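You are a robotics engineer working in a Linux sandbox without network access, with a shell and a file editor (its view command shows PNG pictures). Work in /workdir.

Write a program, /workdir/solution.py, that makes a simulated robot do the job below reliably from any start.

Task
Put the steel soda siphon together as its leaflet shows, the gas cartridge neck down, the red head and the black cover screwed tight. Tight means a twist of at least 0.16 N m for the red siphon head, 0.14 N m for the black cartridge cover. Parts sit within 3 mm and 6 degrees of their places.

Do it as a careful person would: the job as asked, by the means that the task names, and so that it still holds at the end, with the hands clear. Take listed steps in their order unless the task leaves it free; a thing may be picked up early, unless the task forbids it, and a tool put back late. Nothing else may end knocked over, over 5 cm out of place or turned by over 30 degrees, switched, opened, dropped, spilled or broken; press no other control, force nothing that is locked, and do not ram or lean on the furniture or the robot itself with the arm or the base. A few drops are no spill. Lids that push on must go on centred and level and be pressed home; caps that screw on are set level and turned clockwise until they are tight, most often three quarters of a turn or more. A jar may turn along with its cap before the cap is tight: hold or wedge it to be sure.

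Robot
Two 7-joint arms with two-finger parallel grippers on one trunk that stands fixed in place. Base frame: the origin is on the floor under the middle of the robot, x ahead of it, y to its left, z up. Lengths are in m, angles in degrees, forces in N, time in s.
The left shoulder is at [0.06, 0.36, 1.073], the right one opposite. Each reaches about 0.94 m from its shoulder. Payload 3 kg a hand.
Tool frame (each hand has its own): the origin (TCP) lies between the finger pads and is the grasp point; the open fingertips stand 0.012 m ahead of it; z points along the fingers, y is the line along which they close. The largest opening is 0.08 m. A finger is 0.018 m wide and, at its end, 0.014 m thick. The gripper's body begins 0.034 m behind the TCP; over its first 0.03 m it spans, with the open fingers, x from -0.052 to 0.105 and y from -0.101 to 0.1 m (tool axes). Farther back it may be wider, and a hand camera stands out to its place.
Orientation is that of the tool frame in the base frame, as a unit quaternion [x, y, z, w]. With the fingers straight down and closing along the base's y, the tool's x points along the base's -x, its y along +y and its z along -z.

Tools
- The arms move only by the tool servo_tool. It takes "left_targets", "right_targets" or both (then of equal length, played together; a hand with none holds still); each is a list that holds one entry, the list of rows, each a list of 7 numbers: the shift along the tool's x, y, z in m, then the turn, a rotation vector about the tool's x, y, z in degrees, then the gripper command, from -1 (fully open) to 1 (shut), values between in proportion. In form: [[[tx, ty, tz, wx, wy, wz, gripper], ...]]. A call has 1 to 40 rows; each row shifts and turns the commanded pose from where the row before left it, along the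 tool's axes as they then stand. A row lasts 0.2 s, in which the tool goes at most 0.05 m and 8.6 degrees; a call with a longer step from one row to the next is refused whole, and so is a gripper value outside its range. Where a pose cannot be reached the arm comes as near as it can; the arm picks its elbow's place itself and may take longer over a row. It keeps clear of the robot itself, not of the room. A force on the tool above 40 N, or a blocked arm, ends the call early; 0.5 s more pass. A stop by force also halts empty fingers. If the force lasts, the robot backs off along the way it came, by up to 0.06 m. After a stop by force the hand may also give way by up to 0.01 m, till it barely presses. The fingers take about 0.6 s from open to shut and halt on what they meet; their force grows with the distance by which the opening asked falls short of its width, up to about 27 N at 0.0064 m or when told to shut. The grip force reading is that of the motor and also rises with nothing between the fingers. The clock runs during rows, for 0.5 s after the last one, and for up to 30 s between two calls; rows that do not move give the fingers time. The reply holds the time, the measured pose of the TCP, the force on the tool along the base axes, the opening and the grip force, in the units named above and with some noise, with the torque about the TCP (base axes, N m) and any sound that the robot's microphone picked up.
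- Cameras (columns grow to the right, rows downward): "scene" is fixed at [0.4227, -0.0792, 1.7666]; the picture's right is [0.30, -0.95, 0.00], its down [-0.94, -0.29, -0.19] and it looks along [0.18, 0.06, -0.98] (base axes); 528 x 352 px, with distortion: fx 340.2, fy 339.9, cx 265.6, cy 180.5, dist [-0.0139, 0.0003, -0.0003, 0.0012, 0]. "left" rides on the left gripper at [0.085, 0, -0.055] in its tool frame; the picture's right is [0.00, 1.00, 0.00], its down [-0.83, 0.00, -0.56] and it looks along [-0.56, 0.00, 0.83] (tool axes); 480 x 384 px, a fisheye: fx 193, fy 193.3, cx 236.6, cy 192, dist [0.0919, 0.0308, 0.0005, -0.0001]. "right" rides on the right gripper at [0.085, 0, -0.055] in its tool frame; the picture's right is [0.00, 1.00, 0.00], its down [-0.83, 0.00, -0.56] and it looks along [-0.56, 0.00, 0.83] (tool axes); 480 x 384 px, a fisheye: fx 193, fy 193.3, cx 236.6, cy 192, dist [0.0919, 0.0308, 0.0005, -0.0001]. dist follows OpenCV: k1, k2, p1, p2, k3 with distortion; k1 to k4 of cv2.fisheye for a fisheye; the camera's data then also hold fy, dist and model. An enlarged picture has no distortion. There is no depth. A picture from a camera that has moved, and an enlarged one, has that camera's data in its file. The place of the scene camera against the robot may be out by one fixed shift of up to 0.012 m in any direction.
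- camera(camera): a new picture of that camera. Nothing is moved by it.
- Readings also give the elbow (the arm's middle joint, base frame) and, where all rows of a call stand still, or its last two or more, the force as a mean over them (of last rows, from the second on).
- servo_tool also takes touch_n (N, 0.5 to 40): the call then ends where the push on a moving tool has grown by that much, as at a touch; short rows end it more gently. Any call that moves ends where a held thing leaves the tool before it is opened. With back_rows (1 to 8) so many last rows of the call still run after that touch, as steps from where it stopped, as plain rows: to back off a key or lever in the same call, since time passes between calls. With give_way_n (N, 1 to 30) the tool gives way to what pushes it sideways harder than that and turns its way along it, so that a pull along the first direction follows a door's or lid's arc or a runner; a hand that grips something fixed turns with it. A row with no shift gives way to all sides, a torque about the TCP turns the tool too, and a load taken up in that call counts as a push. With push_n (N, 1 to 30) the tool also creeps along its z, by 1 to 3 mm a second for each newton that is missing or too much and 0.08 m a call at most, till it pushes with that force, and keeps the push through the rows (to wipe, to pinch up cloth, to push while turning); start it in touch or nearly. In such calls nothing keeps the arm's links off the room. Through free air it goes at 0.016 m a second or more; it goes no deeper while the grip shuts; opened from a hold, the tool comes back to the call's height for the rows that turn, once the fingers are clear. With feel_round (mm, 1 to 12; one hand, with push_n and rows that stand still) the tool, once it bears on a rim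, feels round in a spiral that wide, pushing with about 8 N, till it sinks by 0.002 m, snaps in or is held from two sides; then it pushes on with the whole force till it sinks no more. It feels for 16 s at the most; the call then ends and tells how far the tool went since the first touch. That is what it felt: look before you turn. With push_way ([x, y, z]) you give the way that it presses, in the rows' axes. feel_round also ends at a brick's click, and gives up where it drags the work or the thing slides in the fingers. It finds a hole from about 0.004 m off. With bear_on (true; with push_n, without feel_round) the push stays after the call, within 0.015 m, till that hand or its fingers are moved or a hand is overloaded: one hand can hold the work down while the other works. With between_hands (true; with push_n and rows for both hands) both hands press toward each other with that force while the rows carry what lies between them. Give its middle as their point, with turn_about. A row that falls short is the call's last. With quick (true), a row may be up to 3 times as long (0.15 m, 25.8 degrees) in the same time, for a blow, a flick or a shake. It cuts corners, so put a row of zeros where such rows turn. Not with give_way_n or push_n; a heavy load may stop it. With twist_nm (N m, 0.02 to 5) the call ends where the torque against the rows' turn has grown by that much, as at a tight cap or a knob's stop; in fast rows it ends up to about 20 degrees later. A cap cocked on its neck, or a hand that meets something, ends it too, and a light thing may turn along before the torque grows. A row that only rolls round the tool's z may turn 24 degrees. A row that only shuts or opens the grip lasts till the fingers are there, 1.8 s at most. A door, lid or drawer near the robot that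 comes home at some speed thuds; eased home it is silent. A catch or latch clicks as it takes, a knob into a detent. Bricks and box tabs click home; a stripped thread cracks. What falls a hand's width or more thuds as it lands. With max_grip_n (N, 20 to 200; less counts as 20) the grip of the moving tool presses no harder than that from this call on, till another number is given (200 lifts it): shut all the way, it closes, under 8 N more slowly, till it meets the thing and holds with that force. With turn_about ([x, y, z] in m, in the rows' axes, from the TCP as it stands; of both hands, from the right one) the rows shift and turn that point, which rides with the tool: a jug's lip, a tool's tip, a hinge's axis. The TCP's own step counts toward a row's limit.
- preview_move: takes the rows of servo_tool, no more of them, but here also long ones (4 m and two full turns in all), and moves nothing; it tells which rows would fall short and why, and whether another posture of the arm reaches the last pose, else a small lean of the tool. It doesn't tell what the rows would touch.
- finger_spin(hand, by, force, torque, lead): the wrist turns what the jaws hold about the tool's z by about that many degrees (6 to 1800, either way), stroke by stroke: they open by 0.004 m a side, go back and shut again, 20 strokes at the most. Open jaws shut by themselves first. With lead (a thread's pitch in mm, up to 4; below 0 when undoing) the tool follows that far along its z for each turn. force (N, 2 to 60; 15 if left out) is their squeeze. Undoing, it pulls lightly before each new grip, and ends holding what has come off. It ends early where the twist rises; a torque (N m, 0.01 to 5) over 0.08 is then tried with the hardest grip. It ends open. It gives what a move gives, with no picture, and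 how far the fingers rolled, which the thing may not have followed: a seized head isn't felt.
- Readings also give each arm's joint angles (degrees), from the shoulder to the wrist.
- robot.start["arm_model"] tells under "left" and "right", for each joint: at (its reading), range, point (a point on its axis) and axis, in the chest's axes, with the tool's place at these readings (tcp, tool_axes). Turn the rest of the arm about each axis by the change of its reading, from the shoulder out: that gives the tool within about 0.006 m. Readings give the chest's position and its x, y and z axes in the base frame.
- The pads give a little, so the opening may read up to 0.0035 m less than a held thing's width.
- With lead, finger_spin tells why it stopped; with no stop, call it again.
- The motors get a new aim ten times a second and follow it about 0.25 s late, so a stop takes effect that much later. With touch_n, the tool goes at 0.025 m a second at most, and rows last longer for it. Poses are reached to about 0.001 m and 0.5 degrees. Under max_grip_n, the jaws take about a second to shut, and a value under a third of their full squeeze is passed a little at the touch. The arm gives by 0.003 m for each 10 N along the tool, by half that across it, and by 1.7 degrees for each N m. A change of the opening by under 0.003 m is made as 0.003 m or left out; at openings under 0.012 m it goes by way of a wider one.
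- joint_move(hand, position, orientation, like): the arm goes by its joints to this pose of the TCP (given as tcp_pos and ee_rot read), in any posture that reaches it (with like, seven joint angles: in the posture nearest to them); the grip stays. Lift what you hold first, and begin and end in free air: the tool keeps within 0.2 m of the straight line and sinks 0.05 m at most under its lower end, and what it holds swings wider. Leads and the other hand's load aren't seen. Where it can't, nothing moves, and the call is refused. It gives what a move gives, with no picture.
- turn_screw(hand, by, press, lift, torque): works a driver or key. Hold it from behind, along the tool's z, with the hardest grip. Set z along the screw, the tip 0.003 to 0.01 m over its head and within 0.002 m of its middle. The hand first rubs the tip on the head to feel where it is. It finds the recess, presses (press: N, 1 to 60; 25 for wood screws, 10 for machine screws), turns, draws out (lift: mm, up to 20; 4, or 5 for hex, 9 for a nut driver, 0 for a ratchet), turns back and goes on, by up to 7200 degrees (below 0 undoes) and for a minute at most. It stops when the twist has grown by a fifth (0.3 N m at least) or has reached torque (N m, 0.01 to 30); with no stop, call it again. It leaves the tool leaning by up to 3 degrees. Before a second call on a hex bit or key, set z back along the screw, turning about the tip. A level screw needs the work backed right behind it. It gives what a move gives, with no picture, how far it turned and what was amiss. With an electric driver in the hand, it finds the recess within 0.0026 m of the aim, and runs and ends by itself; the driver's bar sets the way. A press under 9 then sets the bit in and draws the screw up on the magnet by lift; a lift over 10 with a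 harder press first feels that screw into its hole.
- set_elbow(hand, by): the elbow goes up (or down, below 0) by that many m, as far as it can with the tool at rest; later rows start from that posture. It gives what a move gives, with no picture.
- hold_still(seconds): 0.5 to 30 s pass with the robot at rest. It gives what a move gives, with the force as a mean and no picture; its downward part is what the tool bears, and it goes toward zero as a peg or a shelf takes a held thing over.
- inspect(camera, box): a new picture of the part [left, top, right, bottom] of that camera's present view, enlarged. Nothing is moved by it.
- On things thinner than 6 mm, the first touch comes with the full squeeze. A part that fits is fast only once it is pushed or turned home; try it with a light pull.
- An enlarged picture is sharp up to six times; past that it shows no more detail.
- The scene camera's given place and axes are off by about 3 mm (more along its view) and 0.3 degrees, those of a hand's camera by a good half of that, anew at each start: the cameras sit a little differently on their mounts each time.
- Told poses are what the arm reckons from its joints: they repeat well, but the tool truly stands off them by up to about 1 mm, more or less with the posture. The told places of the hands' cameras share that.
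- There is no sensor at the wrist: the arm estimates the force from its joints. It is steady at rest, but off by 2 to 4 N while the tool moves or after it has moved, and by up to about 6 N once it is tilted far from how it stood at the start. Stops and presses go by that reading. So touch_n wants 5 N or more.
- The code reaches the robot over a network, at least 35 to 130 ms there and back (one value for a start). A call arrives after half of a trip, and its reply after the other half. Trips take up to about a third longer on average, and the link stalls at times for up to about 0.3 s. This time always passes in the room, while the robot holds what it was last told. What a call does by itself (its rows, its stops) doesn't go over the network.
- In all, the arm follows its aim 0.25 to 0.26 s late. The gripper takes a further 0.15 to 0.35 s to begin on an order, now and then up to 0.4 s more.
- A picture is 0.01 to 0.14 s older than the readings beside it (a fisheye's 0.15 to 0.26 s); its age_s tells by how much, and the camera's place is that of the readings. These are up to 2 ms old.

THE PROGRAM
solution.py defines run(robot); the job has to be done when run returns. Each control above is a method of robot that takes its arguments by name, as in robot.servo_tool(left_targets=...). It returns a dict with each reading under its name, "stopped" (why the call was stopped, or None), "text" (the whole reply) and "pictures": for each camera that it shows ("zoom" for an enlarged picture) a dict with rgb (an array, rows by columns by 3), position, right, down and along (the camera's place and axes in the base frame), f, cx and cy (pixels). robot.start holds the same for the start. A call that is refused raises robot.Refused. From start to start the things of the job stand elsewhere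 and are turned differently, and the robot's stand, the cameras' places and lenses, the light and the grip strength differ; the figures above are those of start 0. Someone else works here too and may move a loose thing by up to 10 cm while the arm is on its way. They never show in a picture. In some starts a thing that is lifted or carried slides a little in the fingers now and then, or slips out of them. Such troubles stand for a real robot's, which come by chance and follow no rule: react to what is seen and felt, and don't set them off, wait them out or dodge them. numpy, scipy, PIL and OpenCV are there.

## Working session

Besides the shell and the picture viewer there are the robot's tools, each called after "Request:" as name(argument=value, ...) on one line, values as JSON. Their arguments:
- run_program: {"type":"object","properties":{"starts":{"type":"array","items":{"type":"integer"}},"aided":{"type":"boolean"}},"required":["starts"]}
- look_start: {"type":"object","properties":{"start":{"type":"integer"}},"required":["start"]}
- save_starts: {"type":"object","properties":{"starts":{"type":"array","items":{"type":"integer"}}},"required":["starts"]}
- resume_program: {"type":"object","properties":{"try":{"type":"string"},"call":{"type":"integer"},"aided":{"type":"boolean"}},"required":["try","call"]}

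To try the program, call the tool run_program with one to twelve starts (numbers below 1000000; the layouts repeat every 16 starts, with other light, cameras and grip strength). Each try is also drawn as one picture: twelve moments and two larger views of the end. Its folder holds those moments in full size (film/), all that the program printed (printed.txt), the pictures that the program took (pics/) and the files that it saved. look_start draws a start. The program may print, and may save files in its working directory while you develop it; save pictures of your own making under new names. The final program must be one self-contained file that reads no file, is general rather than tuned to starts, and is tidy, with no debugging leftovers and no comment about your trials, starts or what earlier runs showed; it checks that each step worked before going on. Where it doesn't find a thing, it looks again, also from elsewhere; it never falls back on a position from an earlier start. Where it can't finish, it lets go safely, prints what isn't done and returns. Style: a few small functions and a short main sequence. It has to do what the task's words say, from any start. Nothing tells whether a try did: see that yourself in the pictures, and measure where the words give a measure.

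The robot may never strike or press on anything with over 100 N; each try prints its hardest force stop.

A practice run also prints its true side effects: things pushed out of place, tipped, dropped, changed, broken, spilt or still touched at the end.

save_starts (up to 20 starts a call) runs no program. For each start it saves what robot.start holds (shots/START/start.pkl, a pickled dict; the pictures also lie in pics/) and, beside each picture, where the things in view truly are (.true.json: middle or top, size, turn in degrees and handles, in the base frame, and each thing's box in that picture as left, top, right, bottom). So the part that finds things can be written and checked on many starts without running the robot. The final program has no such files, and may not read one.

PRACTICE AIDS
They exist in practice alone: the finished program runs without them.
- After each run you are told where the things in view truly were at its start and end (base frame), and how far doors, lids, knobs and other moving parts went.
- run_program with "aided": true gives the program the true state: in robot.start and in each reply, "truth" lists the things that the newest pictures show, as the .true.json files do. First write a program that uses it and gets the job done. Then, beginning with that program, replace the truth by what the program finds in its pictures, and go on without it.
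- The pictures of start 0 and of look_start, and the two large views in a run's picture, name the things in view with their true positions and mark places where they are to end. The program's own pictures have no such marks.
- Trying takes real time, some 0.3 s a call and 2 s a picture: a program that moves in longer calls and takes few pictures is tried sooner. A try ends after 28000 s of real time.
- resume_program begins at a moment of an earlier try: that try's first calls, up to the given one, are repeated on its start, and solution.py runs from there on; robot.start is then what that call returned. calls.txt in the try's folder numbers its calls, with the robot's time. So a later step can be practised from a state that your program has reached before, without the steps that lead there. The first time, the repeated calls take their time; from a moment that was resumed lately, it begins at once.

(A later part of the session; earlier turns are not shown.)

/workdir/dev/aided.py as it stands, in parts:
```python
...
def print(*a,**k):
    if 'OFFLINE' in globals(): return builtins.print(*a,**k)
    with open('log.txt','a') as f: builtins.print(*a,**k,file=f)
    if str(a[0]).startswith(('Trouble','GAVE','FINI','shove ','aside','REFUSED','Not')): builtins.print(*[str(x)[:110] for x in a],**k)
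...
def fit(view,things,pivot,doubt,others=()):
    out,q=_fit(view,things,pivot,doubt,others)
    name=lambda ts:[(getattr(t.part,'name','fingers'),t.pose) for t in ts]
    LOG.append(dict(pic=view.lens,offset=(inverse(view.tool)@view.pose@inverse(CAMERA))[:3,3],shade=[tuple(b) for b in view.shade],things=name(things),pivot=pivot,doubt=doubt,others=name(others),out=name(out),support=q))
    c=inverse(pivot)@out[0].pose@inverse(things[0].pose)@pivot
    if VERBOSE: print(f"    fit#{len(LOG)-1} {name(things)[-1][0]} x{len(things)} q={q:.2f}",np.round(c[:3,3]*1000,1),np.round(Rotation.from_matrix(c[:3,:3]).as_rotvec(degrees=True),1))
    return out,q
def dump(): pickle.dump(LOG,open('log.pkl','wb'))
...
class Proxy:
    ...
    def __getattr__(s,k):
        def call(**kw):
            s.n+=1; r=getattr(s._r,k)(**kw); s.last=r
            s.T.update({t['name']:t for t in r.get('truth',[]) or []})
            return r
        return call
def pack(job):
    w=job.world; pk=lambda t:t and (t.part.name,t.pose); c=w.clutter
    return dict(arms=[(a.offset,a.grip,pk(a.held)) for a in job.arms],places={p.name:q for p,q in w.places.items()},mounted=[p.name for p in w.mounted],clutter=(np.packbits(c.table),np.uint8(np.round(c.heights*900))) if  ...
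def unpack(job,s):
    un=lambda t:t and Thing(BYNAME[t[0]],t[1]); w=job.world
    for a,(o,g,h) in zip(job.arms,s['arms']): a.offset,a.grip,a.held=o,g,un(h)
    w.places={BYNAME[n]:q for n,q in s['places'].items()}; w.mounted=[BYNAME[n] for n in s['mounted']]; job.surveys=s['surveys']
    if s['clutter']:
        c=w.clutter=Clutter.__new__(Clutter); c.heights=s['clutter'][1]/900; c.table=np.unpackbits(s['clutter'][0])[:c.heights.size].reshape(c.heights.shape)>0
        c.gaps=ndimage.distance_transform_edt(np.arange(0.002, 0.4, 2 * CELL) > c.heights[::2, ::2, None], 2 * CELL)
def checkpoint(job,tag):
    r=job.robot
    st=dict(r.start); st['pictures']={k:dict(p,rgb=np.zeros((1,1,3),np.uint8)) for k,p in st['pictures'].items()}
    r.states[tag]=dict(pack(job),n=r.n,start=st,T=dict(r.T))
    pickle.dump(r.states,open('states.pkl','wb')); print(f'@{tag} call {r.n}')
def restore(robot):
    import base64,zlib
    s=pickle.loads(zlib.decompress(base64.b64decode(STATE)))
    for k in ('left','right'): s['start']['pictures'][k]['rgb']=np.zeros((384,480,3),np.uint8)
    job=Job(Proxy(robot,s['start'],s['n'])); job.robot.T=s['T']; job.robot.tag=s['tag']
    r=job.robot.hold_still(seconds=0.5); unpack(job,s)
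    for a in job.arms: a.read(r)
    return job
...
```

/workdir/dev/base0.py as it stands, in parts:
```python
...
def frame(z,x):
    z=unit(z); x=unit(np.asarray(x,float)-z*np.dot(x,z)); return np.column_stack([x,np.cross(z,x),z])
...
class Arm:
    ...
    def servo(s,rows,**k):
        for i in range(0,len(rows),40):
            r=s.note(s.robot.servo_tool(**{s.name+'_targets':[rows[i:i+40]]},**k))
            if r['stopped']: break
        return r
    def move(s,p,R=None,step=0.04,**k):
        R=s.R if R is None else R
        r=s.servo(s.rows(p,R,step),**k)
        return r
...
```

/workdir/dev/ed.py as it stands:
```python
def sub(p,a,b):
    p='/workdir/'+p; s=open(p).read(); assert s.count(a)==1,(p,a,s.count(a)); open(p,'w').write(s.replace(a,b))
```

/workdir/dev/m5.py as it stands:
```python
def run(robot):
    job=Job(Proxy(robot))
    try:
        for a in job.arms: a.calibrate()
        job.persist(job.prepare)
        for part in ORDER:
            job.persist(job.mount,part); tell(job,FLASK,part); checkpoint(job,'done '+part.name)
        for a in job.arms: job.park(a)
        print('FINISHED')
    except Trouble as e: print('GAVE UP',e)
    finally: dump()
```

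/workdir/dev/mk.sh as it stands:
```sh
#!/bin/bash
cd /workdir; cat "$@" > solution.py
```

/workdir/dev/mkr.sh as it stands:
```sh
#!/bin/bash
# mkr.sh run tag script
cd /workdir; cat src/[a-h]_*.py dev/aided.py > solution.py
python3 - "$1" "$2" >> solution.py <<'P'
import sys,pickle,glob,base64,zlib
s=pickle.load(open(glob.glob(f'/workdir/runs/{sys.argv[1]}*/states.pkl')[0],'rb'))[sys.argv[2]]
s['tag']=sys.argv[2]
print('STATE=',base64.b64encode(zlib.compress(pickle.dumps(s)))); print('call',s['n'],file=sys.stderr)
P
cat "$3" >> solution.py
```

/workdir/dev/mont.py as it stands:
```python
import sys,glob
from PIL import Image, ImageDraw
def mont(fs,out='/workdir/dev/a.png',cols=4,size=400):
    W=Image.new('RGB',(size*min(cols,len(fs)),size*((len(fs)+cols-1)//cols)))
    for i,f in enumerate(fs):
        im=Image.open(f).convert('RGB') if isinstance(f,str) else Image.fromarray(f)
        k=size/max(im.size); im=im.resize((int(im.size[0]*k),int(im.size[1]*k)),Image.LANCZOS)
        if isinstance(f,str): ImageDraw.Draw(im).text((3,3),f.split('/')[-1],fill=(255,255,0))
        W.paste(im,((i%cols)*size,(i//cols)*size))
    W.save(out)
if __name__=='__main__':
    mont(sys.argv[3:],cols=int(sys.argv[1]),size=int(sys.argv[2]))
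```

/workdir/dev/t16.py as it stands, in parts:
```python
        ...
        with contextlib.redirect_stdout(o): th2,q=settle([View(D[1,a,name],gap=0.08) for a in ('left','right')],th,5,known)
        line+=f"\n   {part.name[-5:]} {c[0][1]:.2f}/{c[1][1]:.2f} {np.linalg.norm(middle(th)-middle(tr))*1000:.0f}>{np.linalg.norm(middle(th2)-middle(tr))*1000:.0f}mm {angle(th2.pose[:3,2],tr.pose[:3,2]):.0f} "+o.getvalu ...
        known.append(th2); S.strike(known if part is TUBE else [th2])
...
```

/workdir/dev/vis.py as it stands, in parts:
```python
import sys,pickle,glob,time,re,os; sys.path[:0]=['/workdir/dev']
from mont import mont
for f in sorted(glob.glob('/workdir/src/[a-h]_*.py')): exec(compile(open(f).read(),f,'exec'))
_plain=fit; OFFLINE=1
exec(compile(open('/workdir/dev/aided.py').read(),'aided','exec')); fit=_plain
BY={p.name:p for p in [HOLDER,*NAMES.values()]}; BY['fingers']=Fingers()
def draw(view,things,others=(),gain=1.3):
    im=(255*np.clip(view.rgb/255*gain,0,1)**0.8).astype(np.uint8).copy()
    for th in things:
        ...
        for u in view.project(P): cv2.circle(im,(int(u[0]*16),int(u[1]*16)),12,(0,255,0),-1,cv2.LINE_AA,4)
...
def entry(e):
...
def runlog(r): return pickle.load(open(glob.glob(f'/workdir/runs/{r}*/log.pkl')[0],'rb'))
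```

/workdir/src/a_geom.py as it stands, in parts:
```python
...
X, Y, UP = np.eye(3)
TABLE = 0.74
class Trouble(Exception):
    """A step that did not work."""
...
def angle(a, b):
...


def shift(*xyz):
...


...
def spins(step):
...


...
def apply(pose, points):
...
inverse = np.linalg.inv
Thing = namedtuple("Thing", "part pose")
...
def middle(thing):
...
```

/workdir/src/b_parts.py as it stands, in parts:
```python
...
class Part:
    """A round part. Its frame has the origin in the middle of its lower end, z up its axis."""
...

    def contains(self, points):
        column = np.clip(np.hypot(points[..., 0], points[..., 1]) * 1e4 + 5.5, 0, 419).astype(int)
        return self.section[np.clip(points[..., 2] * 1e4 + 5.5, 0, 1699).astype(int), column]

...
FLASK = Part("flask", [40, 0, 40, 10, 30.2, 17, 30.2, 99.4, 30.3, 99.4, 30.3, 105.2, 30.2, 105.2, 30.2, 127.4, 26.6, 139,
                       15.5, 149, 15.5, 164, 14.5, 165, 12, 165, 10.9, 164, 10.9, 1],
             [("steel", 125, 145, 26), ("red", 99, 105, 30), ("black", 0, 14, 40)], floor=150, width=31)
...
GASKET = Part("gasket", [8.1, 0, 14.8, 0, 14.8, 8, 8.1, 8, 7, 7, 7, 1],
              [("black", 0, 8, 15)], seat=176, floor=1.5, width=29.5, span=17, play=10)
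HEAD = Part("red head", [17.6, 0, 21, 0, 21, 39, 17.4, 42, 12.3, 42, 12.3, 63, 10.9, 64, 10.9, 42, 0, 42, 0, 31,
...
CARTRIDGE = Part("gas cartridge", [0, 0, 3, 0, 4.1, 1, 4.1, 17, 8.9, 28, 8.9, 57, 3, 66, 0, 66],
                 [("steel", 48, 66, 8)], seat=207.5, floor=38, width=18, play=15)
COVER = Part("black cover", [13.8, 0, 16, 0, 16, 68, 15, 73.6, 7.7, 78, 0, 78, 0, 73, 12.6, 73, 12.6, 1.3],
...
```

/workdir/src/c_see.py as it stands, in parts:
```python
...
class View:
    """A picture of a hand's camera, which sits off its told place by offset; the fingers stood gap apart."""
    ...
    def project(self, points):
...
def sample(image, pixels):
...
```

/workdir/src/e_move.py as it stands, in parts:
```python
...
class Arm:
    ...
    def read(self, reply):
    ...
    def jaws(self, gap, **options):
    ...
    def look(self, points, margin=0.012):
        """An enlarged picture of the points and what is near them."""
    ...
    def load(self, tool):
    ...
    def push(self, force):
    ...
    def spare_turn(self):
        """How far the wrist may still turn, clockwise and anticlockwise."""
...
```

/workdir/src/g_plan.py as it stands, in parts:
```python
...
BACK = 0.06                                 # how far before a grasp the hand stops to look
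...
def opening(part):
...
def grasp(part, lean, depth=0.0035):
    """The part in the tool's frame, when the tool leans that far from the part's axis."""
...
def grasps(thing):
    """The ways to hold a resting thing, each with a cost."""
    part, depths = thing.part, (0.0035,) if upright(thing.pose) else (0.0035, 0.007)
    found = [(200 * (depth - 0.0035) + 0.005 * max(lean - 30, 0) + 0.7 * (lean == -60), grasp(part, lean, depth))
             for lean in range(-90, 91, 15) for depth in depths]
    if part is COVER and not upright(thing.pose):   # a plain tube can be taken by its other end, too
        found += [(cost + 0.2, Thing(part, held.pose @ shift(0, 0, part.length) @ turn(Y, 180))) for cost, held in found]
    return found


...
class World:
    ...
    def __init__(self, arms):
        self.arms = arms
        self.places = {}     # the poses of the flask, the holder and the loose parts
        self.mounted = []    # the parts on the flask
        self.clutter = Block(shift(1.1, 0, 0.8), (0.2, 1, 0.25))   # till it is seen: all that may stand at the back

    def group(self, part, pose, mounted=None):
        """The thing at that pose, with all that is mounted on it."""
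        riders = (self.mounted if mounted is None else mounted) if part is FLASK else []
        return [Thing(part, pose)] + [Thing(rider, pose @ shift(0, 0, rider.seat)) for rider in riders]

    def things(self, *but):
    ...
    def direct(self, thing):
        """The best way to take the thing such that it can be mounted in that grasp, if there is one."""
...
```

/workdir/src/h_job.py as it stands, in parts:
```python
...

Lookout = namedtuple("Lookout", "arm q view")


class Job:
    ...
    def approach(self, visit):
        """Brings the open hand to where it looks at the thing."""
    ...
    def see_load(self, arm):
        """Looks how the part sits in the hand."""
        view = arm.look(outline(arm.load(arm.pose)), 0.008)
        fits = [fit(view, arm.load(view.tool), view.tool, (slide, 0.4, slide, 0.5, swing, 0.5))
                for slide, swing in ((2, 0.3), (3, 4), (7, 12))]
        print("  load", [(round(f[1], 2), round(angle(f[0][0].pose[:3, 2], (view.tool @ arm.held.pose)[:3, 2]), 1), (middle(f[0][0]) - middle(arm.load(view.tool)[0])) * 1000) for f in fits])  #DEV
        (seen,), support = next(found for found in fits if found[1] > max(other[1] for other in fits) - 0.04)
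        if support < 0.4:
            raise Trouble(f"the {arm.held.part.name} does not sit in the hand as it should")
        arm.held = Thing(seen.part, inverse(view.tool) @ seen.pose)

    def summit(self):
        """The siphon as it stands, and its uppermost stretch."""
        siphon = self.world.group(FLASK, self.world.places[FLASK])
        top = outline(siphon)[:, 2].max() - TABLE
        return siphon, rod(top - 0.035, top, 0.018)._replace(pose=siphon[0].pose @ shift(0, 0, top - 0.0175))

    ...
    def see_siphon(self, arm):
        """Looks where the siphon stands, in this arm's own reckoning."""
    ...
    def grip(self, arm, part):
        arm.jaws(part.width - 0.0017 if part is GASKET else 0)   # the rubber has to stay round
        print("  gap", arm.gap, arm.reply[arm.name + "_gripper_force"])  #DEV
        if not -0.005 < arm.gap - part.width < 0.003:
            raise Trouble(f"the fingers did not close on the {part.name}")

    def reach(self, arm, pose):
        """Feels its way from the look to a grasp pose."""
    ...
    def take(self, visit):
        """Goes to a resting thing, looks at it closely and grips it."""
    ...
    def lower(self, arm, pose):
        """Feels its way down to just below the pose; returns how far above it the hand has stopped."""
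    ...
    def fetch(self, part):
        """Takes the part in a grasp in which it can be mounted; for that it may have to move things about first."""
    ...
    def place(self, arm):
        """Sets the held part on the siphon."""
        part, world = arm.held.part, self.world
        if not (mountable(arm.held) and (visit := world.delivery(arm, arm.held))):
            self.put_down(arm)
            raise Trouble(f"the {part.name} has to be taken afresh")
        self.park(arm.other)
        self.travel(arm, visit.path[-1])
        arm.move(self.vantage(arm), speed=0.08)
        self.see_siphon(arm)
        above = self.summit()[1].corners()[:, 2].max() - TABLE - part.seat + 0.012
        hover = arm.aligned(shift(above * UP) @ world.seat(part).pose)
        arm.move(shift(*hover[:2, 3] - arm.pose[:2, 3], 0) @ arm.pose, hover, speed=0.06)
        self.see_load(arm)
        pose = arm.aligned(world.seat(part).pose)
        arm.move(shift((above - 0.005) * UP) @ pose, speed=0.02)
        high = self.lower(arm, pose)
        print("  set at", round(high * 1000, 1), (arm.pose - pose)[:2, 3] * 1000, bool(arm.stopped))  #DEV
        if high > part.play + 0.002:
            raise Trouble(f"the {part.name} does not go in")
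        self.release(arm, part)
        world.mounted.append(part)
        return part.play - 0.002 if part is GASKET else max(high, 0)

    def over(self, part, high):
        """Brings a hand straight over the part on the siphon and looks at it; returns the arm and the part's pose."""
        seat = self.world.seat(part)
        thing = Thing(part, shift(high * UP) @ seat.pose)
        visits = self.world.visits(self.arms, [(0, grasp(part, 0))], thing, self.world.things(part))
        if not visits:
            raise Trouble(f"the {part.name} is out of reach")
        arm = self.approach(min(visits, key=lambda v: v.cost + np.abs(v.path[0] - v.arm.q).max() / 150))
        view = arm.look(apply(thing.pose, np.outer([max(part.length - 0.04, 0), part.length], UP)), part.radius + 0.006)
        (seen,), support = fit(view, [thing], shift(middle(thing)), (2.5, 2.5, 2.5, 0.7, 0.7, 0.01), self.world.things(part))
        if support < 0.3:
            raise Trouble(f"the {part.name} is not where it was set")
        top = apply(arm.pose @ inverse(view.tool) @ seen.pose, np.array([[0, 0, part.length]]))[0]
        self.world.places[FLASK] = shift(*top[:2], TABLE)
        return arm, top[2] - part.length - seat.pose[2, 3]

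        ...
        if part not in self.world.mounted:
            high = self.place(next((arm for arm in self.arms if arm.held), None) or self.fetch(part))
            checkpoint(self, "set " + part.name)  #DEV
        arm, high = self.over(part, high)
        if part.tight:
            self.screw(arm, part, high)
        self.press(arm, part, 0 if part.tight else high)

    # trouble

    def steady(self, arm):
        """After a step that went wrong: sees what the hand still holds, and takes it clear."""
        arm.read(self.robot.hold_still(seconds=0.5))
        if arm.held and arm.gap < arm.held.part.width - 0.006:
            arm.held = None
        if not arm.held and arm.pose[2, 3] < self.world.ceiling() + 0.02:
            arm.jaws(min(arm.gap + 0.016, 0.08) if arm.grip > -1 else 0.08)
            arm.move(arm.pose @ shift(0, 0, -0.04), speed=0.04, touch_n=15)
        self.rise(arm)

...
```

```bash
cd /workdir/dev && ls -l --time-style=full-iso ../runs/040_start*/log.txt ../runs/040_start*/film.png | awk '{print $7,$9}'; cat > showg.py <<'P'
from vis import *
ims=[]; name=sys.argv[1]
for r in sys.argv[2:]:
    L=runlog(r)
    for i,e in enumerate(L):
        if name in e['things'][-1][0] and e['doubt'][0] in (2,4,2.5):
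            v,th,out,oth=entry(e); im=draw(v,out,oth,1.8); cv2.putText(im,f"{r[-2:]}:{i} q={e['support']:.2f}",(5,25),0,0.8,(255,255,0),2); ims.append(im)
n=len(ims); mont(ims,cols=4 if n<=12 else 6,size=480 if n<=8 else 400 if n<=12 else 320)
P
python3 showg.py gasket 040_start48 040_start51 040_start54 040_start56
```

```text
00:00:00.000000000 ../runs/040_start48/film.png
21:23:47.800427733 ../runs/040_start48/log.txt
00:00:00.000000000 ../runs/040_start51/film.png
21:23:47.584786719 ../runs/040_start51/log.txt
00:00:00.000000000 ../runs/040_start54/film.png
21:31:08.104066776 ../runs/040_start54/log.txt
00:00:00.000000000 ../runs/040_start56/film.png
21:32:38.276070579 ../runs/040_start56/log.txt
```

View /workdir/dev/a.png

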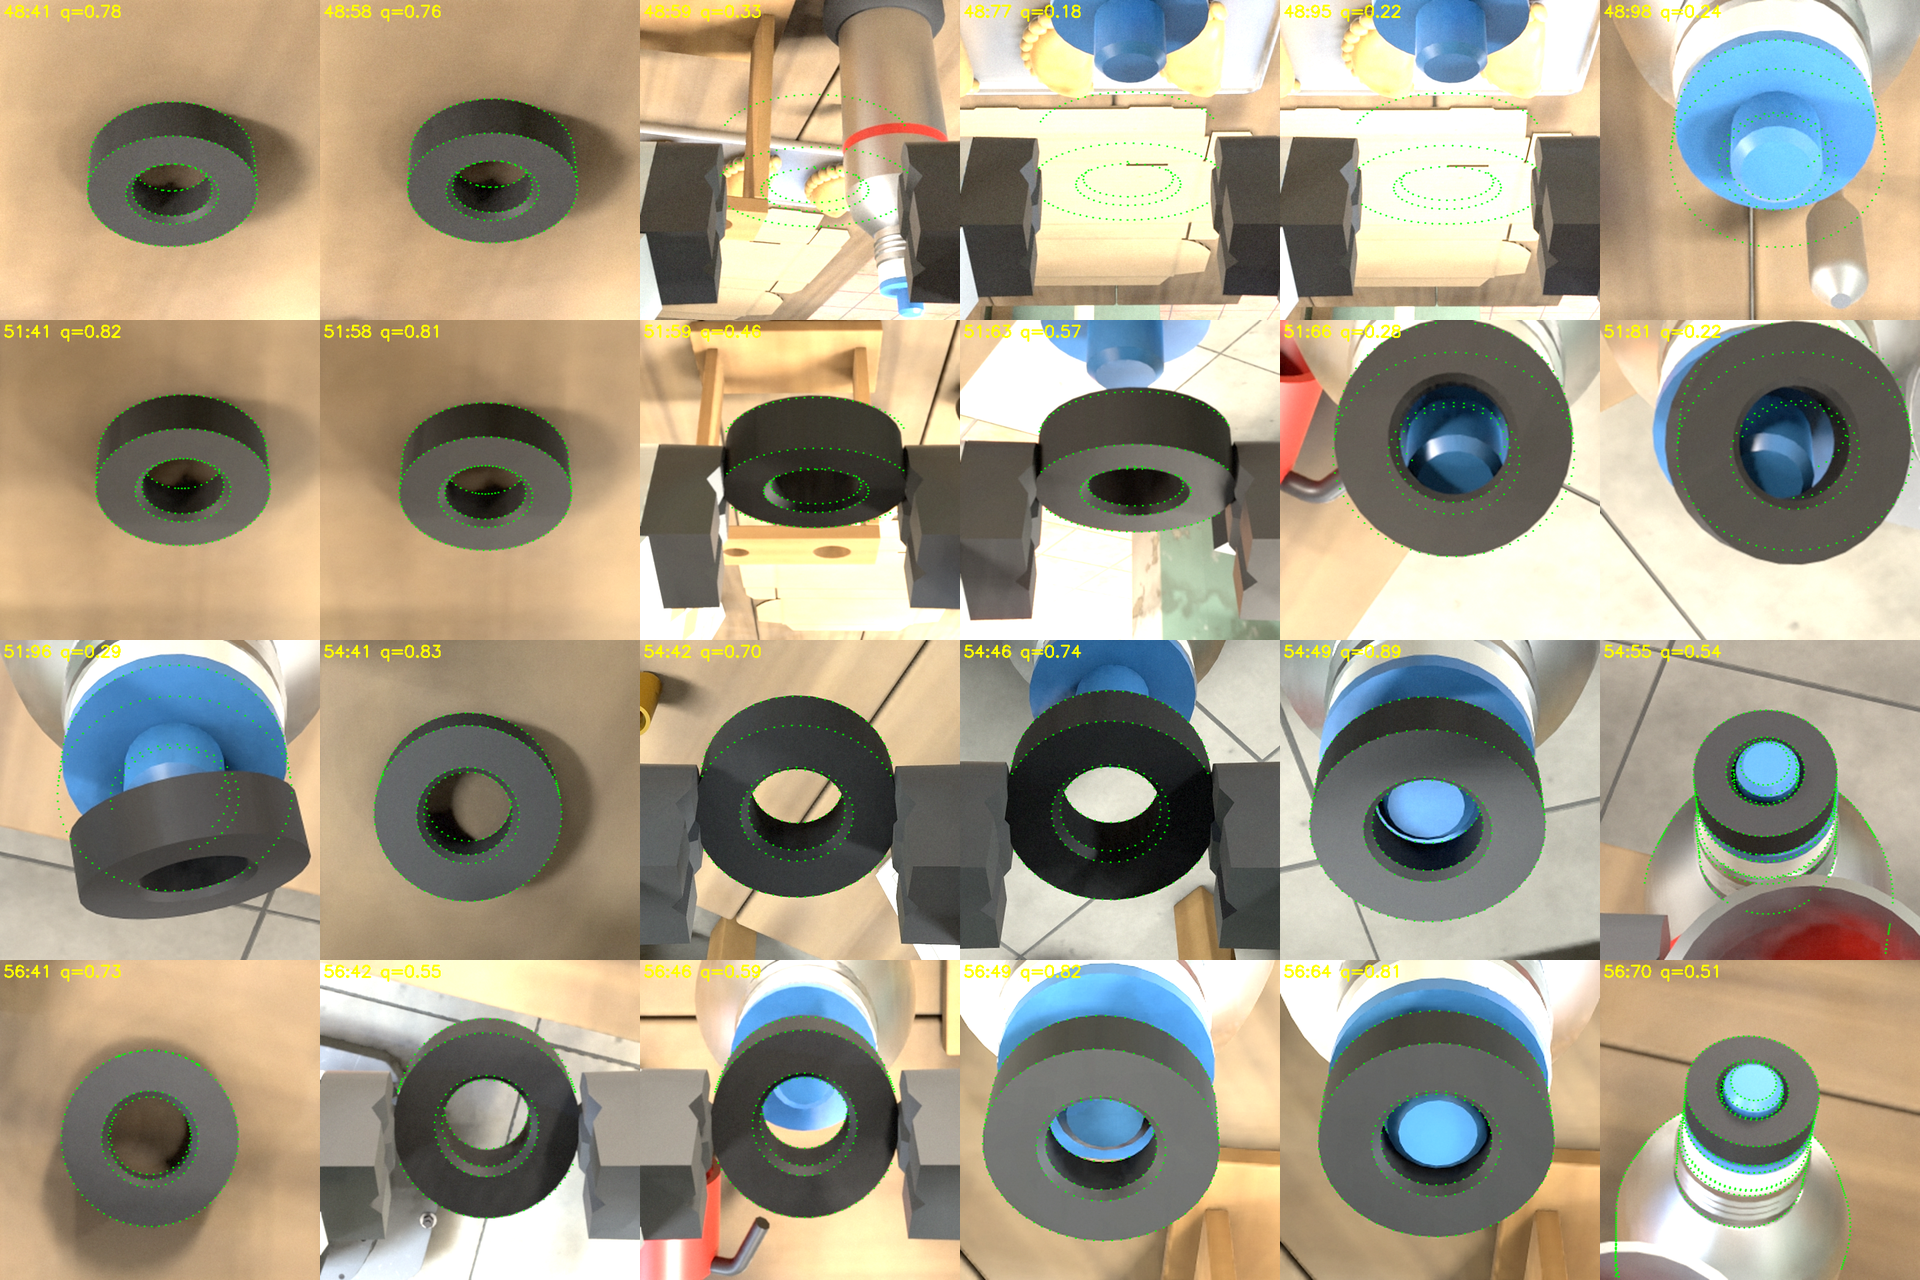

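```bash
cd /workdir
cat > dev/r12.py <<'P'
def run(robot):
    job=restore(robot); w=job.world; out=[]
    try:
        visit=w.direct(Thing(GASKET,w.places[GASKET]))
        job.grip=lambda arm,part:None
        arm=job.take(visit); F=lambda:(arm.gap,arm.reply[arm.name+'_gripper_force'])
        for ask,opt in ((0.029,{}),(0.027,{}),(0.026,{}),(0.025,{}),(0.023,{}),(0,{'max_grip_n':20}),(0,{'max_grip_n':200})):
            arm.jaws(ask,**opt); a=F(); arm.read(job.robot.hold_still(seconds=1)); b=F()
            v=arm.look(apply(arm.pose@visit.held.pose,0.02*spins(30)[:,:3,0]+0.004*UP),0.006)
            builtins.print(ask,opt,a,b,F(),job.robot.T['siphon gasket']['centre'],job.robot.T['siphon gasket'].get('size'))
            out.append(dict(pic=v.lens,offset=arm.offset,gap=arm.gap,held=visit.held.pose))
            arm.jaws(0.047)
    finally: pickle.dump(out,open('squash.pkl','wb'))
P
dev/mkr.sh 040_start51 "done blue riser tube" dev/r12.py
```

```text
call 147
```

Request:
resume_program(try="040_start51", call=147, aided=true)

```text
start 51: the program ran to its end; ended at 247 s after 44 calls; force stops 0; side effects: none; picture: runs/041_start51/film.png
truly, at the start (base frame, m): steel siphon flask middle [0.677, 0.096, 0.822], turned 23.0 degrees; white level sleeve middle [0.733, 0.208, 0.864], turned -89.0 degrees; blue riser tube middle [0.789, 0.209, 0.824], turned -89.0 degrees; siphon gasket middle [0.751, -0.095, 0.744], turned -176.0 degrees; brass gas valve middle [0.811, 0.074, 0.756], turned 162.0 degrees; gas cartridge middle [0.783, 0.025, 0.773], turned 71.0 degrees; red siphon head middle [0.547, 0.13, 0.76], turned -171.0 degrees; black cartridge cover middle [0.605, 0.236, 0.756], turned 65.0 degrees; empanada middle [0.597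, 0.425, 0.759], turned -86.0 degrees; cartridge holder middle [0.655, -0.015, 0.753], turned -90.0 degrees; empanada middle [0.68, 0.425, 0.759], turned -93.0 degrees; tube holder middle [0.761, 0.208, 0.81], turned -89.0 degrees; baking tray middle [0.675, 0.425, 0.745], turned -90.0 degrees; empanada middle [0.763, 0.425, 0.759], turned -88.0 degrees; empanada box inner wall middle [0.675, 0.543, 0.741], turned to 0.0 degrees (shut 90.0, open 0.0); empanada box left front ear middle [0.546, 0.592, 0.741], turned to -0.0 degrees (shut 90.0, open 0.0)
truly, at the end (base frame, m): steel siphon flask middle [0.537, 0.015, 0.822], turned 24.0 degrees; white level sleeve middle [0.537, 0.016, 0.889], turned 168.0 degrees; blue riser tube middle [0.537, 0.016, 0.858], turned -14.0 degrees; siphon gasket middle [0.751, -0.095, 0.744], turned -175.0 degrees; brass gas valve middle [0.811, 0.074, 0.756], turned 162.0 degrees; gas cartridge middle [0.783, 0.025, 0.773], turned 71.0 degrees; red siphon head middle [0.547, 0.13, 0.76], turned -171.0 degrees; black cartridge cover middle [0.605, 0.236, 0.756], turned 65.0 degrees; cartridge holder middle [0.655, -0.015, 0.753], turned -90.0 degrees; tube holder middle [0.761, 0.208, 0.81], turned -89.0 degrees; soda siphon leaflet middle [1.005, 0.131, 0.873], turned -104.0 degrees; empanada middle [0.597, 0.425, 0.759], turned -86.0 degrees; empanada box left front ear middle [0.546, 0.592, 0.741], turned to -0.0 degrees (shut 90.0, open 0.0)
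truly, parts that move: empanada box inner wall turns from 90 (shut) to 0 (open) degrees: 0 at the start, 0 to 0 on the way, 0 at the end; empanada box left front ear turns from 90 (shut) to 0 (open) degrees: -0 at the start, -0 to -0 on the way, -0 at the end
0.029 {} (0.0293, 0.7) (0.0293, 0.7) (0.0293, 0.8) [0.752, -0.095, 0.744] [0.03, 0.028, 0.008]
0.027 {} (0.0273, 3.2) (0.0278, 4.8) (0.0278, 4.2) [0.752, -0.095, 0.744] [0.03, 0.028, 0.008]
0.026 {} (0.0273, 5.5) (0.0273, 6.0) (0.0273, 5.2) [0.752, -0.095, 0.744] [0.03, 0.028, 0.008]
0.025 {} (0.027, 6.8) (0.027, 6.8) (0.027, 6.8) [0.752, -0.095, 0.744] [0.03, 0.028, 0.008]
0.023 {} (0.0258, 11.2) (0.0258, 11.7) (0.0258, 11.2) [0.752, -0.095, 0.744] [0.03, 0.028, 0.008]
0 {'max_grip_n': 20} (0.0249, 15.8) (0.0241, 17.6) (0.0241, 17.4) [0.751, -0.095, 0.744] [0.03, 0.028, 0.008]
0 {'max_grip_n': 200} (0.0212, 38.1) (0.0212, 37.9) (0.0212, 37.5) [0.751, -0.095, 0.744] [0.03, 0.028, 0.008]
```

```bash
cd /workdir/dev && cat > t26.py <<'P'
from vis import *
S=pickle.load(open(glob.glob('/workdir/runs/041*/squash.pkl')[0],'rb')); ims=[]
for s in S:
    v=View(s['pic'],s['offset']); pose=v.tool@s['held']
    xs=np.arange(-0.022,0.022,1/11000)
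    P=xs[None,:,None]*Y+xs[:,None,None]*X+0.008*UP
    im=np.clip(sample(v.rgb,v.project(apply(pose,P.reshape(-1,3)).reshape(*P.shape)))*1.8,0,255).astype(np.uint8).copy()
    for r in (14.8,8.1): cv2.circle(im,(242,242),int(r*11),(0,255,0),1)
    cv2.putText(im,f"{s['gap']}",(5,25),0,0.8,(255,255,0),2); ims.append(im)
mont(ims,cols=4,size=484)
P
python3 t26.py
```

```text
(no output)
```

View /workdir/dev/a.png

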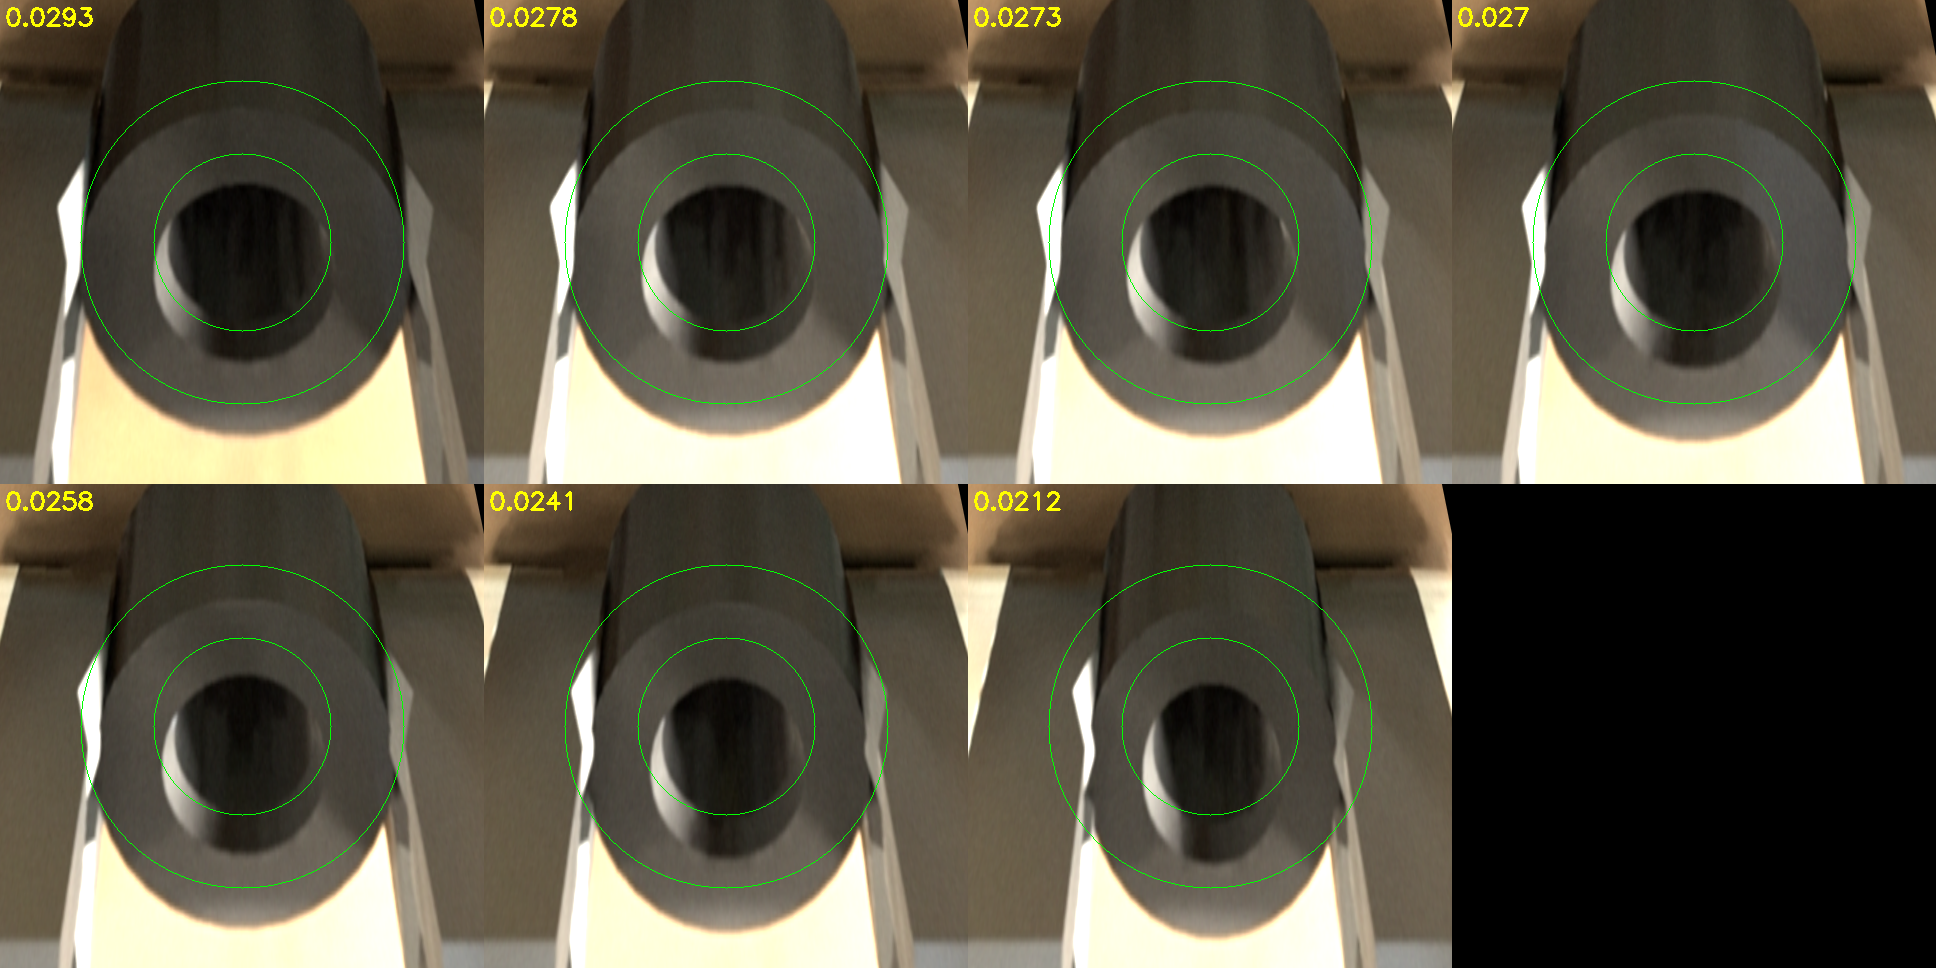

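```bash
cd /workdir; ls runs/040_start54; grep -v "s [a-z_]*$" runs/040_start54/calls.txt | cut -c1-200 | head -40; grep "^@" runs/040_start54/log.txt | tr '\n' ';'
```

```text
calls.txt
film
film.png
log.pkl
log.txt
pics
printed.txt
solution.py
states.pkl
survey1.pkl
@survey1 call 59;@set white sleeve call 98;@done white sleeve call 111;@set blue riser tube call 135;@done blue riser tube call 148;@set gasket call 170;@done gasket call 183;@set red head call 209;@done red head call 272;@set brass valve call 297;@done brass valve call 311;@set gas cartridge call 334;@done gas cartridge call 347;@set black cover call 373;@done black cover call 438;
```

```bash
cd /workdir && python3 - <<'P'
import sys; sys.path.insert(0,'dev')
from ed import sub
s=open('src/h_job.py').read()
a=s.index('    def over(self, part, high):'); b=s.index('    # trouble')
new='''    def over(self, part):
        """Brings a hand straight over the part on the siphon."""
        visits = self.world.visits(self.arms, [(0, grasp(part, 0))], self.world.siphon()[-1], self.world.things(part))
        if not visits:
            raise Trouble(f"the {part.name} is out of reach")
        return self.approach(min(visits, key=lambda visit: visit.cost + np.abs(visit.path[0] - visit.arm.q).max() / 150))

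    def plumb(self, arm, height):
        """The pose with the tool straight down over the siphon, at this height over the table."""
        return frame(self.world.places[FLASK][:3, 3] + height * UP, -UP, arm.pose[:3, 0])

    def see_top(self, arm):
        """Looks where the part that was set last stands, and how high; tells whether it sits level."""
        world = self.world
        part, pose = thing = world.siphon()[-1]
        view = arm.look(apply(pose, np.outer([max(part.length - 0.04, 0), part.length], UP)), part.radius + 0.01)
        (seen,), support = fit(view, [thing], shift(middle(thing)), (4, 4, 2.5, 0.7, 0.7, 0.01), world.things(part))
        top = apply(arm.pose @ inverse(view.tool) @ seen.pose, np.array([[0, 0, part.length]]))[0]
        print("  top", round(support, 2), (top - apply(pose, np.array([[0, 0, part.length]]))[0]) * 1000, round(angle(seen.pose[:3, 2], UP), 1))  #DEV
        if support > 0.4:
            world.places[FLASK] = shift(*top[:2], TABLE)
            world.high = float(np.clip(top[2] - part.length - part.seat - TABLE, 0, part.play))
        return support > 0.4

    def pinch(self, arm, part):
        """Goes straight down over the part on the siphon and grips it."""
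        height = self.world.high + part.seat + max(part.floor + 0.0125, part.length - 0.016)
        self.reach(arm, self.plumb(arm, height))
        self.grip(arm, part)

    def unhand(self, arm, part):
        arm.jaws(opening(part))
        arm.move(self.plumb(arm, self.world.high + part.seat + part.length + BACK), speed=0.05)

    def centre(self, arm, part):
        """Finds the part on the siphon; one that sits askew is pinched straight from two sides."""
        if self.see_top(arm):
            return
        self.see_siphon(arm)
        for _ in range(2):
            arm.servo([[0, 0, 0, 0, 0, 15 * np.sign(np.subtract(*arm.spare_turn()))]] * 6)
            self.world.mounted.pop()   # unless the fingers find it there, it has fallen off
            self.pinch(arm, part)
            self.world.mounted.append(part)
            self.unhand(arm, part)
        if not self.see_top(arm):
            raise Trouble(f"the {part.name} sits askew")

    def screw(self, arm, part):
        """Turns the part clockwise stroke by stroke, pressing down so that the flask stays still, till it is tight."""
        stops = 0
        for twist in [0.28] * 7 + [part.tight + 0.05] * 4:
            arm.servo([[0, 0, 0, 0, 0, -18]] * int(max(arm.spare_turn()[1] - 25, 18) / 18))
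            self.centre(arm, part)
            self.pinch(arm, part)
            arm.push(PUSH)
            start, spare = arm.pose[2, 3], arm.spare_turn()[0]  #DEV
            arm.servo([[0, 0, 0, 0, 0, 9]] * int(min(arm.spare_turn()[0] - 20, 290) / 9), push_n=PUSH, twist_nm=twist)
            print("  stroke", round(spare - arm.spare_turn()[0]), round((start - arm.pose[2, 3]) * 1000, 1), arm.reply[arm.name + "_torque"][2], bool(arm.stopped))  #DEV
            stops = stops + 1 if arm.stopped and "torque grew" in arm.stopped else 0
            arm.push(1)
            self.unhand(arm, part)
            if stops == 2:
                return
        raise Trouble(f"the {part.name} does not get tight")

    def press(self, arm, part):
        """Presses the part home with the fingertips, and feels whether it sits at its height."""
        world = self.world
        for _ in range(3):
            self.centre(arm, part)
            home = self.plumb(arm, part.seat + part.length + 0.012)
            arm.move(shift((world.high + 0.012) * UP) @ home, speed=0.05)
            arm.jaws(part.span)
            self.lower(arm, home)
            for force in (15, 28, 30):
                arm.push(force)
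                world.high = arm.pose[2, 3] - home[2, 3]
                print("  press", force, round(world.high * 1000, 1), arm.reply[arm.name + "_force"])  #DEV
                if force > 15 and world.high < 0.002:
                    break
            arm.push(1)
            arm.move(shift((world.high + 0.02) * UP) @ home, speed=0.05)
            self.unhand(arm, part)
            if abs(world.high) < 0.0028:
                world.high = 0
                return
        raise Trouble(f"the {part.name} sits {1000 * world.high:.0f} mm off its height")

    def mount(self, part):
        if part not in self.world.mounted:
            self.place(next((arm for arm in self.arms if arm.held), None) or self.fetch(part))
            checkpoint(self, "set " + part.name)  #DEV
        arm = self.over(part)
        if part.tight:
            self.screw(arm, part)
        self.press(arm, part)

'''
s=s[:a]+new+s[b:]
open('src/h_job.py','w').write(s)
sub('src/h_job.py','''        world.mounted.append(part)
        return part.play - 0.002 if part is GASKET else max(high, 0)
''','''        world.mounted.append(part)
        world.high = max(high, 0)
''')
sub('src/h_job.py','Lookout = namedtuple("Lookout", "arm q view")','Lookout = namedtuple("Lookout", "arm q view")\nPUSH = 24')
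sub('src/h_job.py','''        arm.jaws(part.width - 0.0017 if part is GASKET else 0)   # the rubber has to stay round
''','''        arm.jaws(0, max_grip_n=20 if part is GASKET else 200)
''')
sub('src/h_job.py','if not -0.005 < arm.gap - part.width < 0.003:','if not part.fits(arm.gap):')
sub('src/h_job.py','if arm.held and arm.gap < arm.held.part.width - 0.006:','if arm.held and not arm.held.part.fits(arm.gap):')
sub('src/b_parts.py','''    def contains(self, points):
        column''','''    def fits(self, gap):
        """Whether jaws that stand this far apart can be holding it."""
        return -(0.01 if self is GASKET else 0.005) < gap - self.width < 0.003

    def contains(self, points):
        column''')
sub('src/b_parts.py','''    def contains(self, points):
        return np.any([block''','''    fits = Part.fits

    def contains(self, points):
        return np.any([block''')
sub('src/b_parts.py','width=29.5, span=17, play=10)','width=29.5, span=17, play=12)')
sub('src/b_parts.py','floor=38, width=18, play=15)','floor=38, width=18, play=15.5)')
sub('src/h_job.py','''        fits = [fit(view, arm.load(view.tool), view.tool, (slide, 0.4, slide, 0.5, swing, 0.5))
''','''        part, pose = arm.held
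        squeezed = view.tool @ np.diag([1, (arm.gap + 0.0003) / part.width if part is GASKET else 1, 1, 1])
        fits = [fit(view, [Thing(part, squeezed @ pose)], view.tool, (slide, 0.4, slide, 0.5, swing, 0.5))
''')
sub('src/h_job.py','''        if support < 0.4:
            raise Trouble(f"the {arm.held.part.name} does not sit in the hand as it should")
        arm.held = Thing(seen.part, inverse(view.tool) @ seen.pose)
''','''        if support < 0.45 or not part.fits(arm.gap):
            raise Trouble(f"the {part.name} does not sit in the hand as it should")
        x, _, z, origin = (inverse(view.tool) @ seen.pose)[:3].T
        arm.held = Thing(part, frame(origin, z, x))
''')
sub('src/h_job.py','''        siphon = self.world.group(FLASK, self.world.places[FLASK])
''','''        siphon = self.world.siphon()
''')
sub('src/g_plan.py','''        self.clutter = Block''','''        self.high = 0.0      # how far the last of them still stands over its place
        self.clutter = Block''')
sub('src/g_plan.py','''        return [Thing(part, pose)] + [Thing(rider, pose @ shift(0, 0, rider.seat)) for rider in riders]
''','''        return [Thing(part, pose)] + [Thing(rider, pose @ shift(0, 0, rider.seat + self.high * (rider is riders[-1])))
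                                      for rider in riders]

    def siphon(self):
        return self.group(FLASK, self.places[FLASK])
''')
sub('src/g_plan.py',"0.005 * max(lean - 30, 0) + 0.7 * (lean == -60), grasp","0.005 * max(lean - 30, 0) + 0.7 * (lean == -60) + 0.02 * (lean + 90) * (part is GASKET), grasp")
sub('dev/aided.py',"surveys=job.surveys)","surveys=job.surveys,high=w.high)")
sub('dev/aided.py',"job.surveys=s['surveys']","job.surveys=s['surveys']; w.high=s.get('high',0)")
sub('dev/aided.py',"s.n+=1; r=getattr(s._r,k)(**kw); s.last=r\n","""s.n+=1; r=getattr(s._r,k)(**kw); s.last=r
            if r.get('stopped') and 'torque grew' not in r['stopped'] and 'touch' not in r['stopped']: print('STOP',s.n,k,r['stopped'][:200])
            if snd:=[l for l in r['text'].split('\\n') if 'sound' in l.lower() or 'heard' in l.lower()]: print('SOUND',s.n,snd[0][:150])
""")
P
cd dev; cat > t27.py <<'P'
from vis import *
S=pickle.load(open(glob.glob('/workdir/runs/041*/squash.pkl')[0],'rb')); ims=[]
for s in S:
    view=View(s['pic'],s['offset'],s['gap']); part=GASKET
    squeezed = view.tool @ np.diag([1, (s['gap'] + 0.0003) / part.width, 1, 1])
    fits=[fit(view,[Thing(part,squeezed@s['held'])],view.tool,(sl,0.4,sl,0.5,sw,0.5)) for sl,sw in ((2,.3),(3,4),(7,12))]
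    print(s['gap'],[(round(f[1],2),(f[0][0].pose-view.tool@s['held'])[:3,3]*1000) for f in fits])
P
python3 t27.py | sed 's/np.float64//g; s/array//g'; grep -n "text" ../dev/base0.py | head -3; grep -rhi "sound\|microph" ../runs/0[12]*/printed.txt | sort | uniq -c | sort -rn | head -5 | cut -c1-250
```

```text
0.0293 [((0.74), ([-0.19,  0.97,  0.7 ])), ((0.76), ([-0.19,  0.8 ,  0.76])), ((0.76), ([-0.18,  0.83,  0.74]))]
0.0278 [((0.76), ([-0.16,  0.51,  0.93])), ((0.78), ([-0.16,  0.33,  1.  ])), ((0.78), ([-0.16,  0.32,  1.  ]))]
0.0273 [((0.79), ([-0.15,  0.44,  1.01])), ((0.81), ([-0.15,  0.23,  1.09])), ((0.81), ([-0.15,  0.25,  1.08]))]
0.027 [((0.75), ([-0.05,  0.05,  1.31])), ((0.78), ([-0.05, -0.22,  1.42])), ((0.78), ([-0.06, -0.28,  1.44]))]
0.0258 [((0.78), ([-0.1 , -0.06,  1.42])), ((0.79), ([-0.09, -0.27,  1.5 ])), ((0.79), ([-0.09, -0.32,  1.52]))]
0.0241 [((0.75), ([-0.09, -0.37,  1.69])), ((0.78), ([-0.08, -0.62,  1.79])), ((0.77), ([-0.08, -0.65,  1.8 ]))]
0.0212 [((0.63), ([-0.12, -0.86,  2.08])), ((0.68), ([-0.12, -1.44,  2.31])), ((0.67), ([-0.12, -1.53,  2.34]))]
```

```bash
cd /workdir && sed -i 's/(arm.gap + 0.0003) \/ part.width/(arm.gap + 0.0007) \/ part.width/' src/h_job.py && dev/mk.sh src/[a-h]_*.py dev/aided.py dev/m5.py && python3 -m pyflakes solution.py 2>/dev/null | head
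```

```text
(no output)
```

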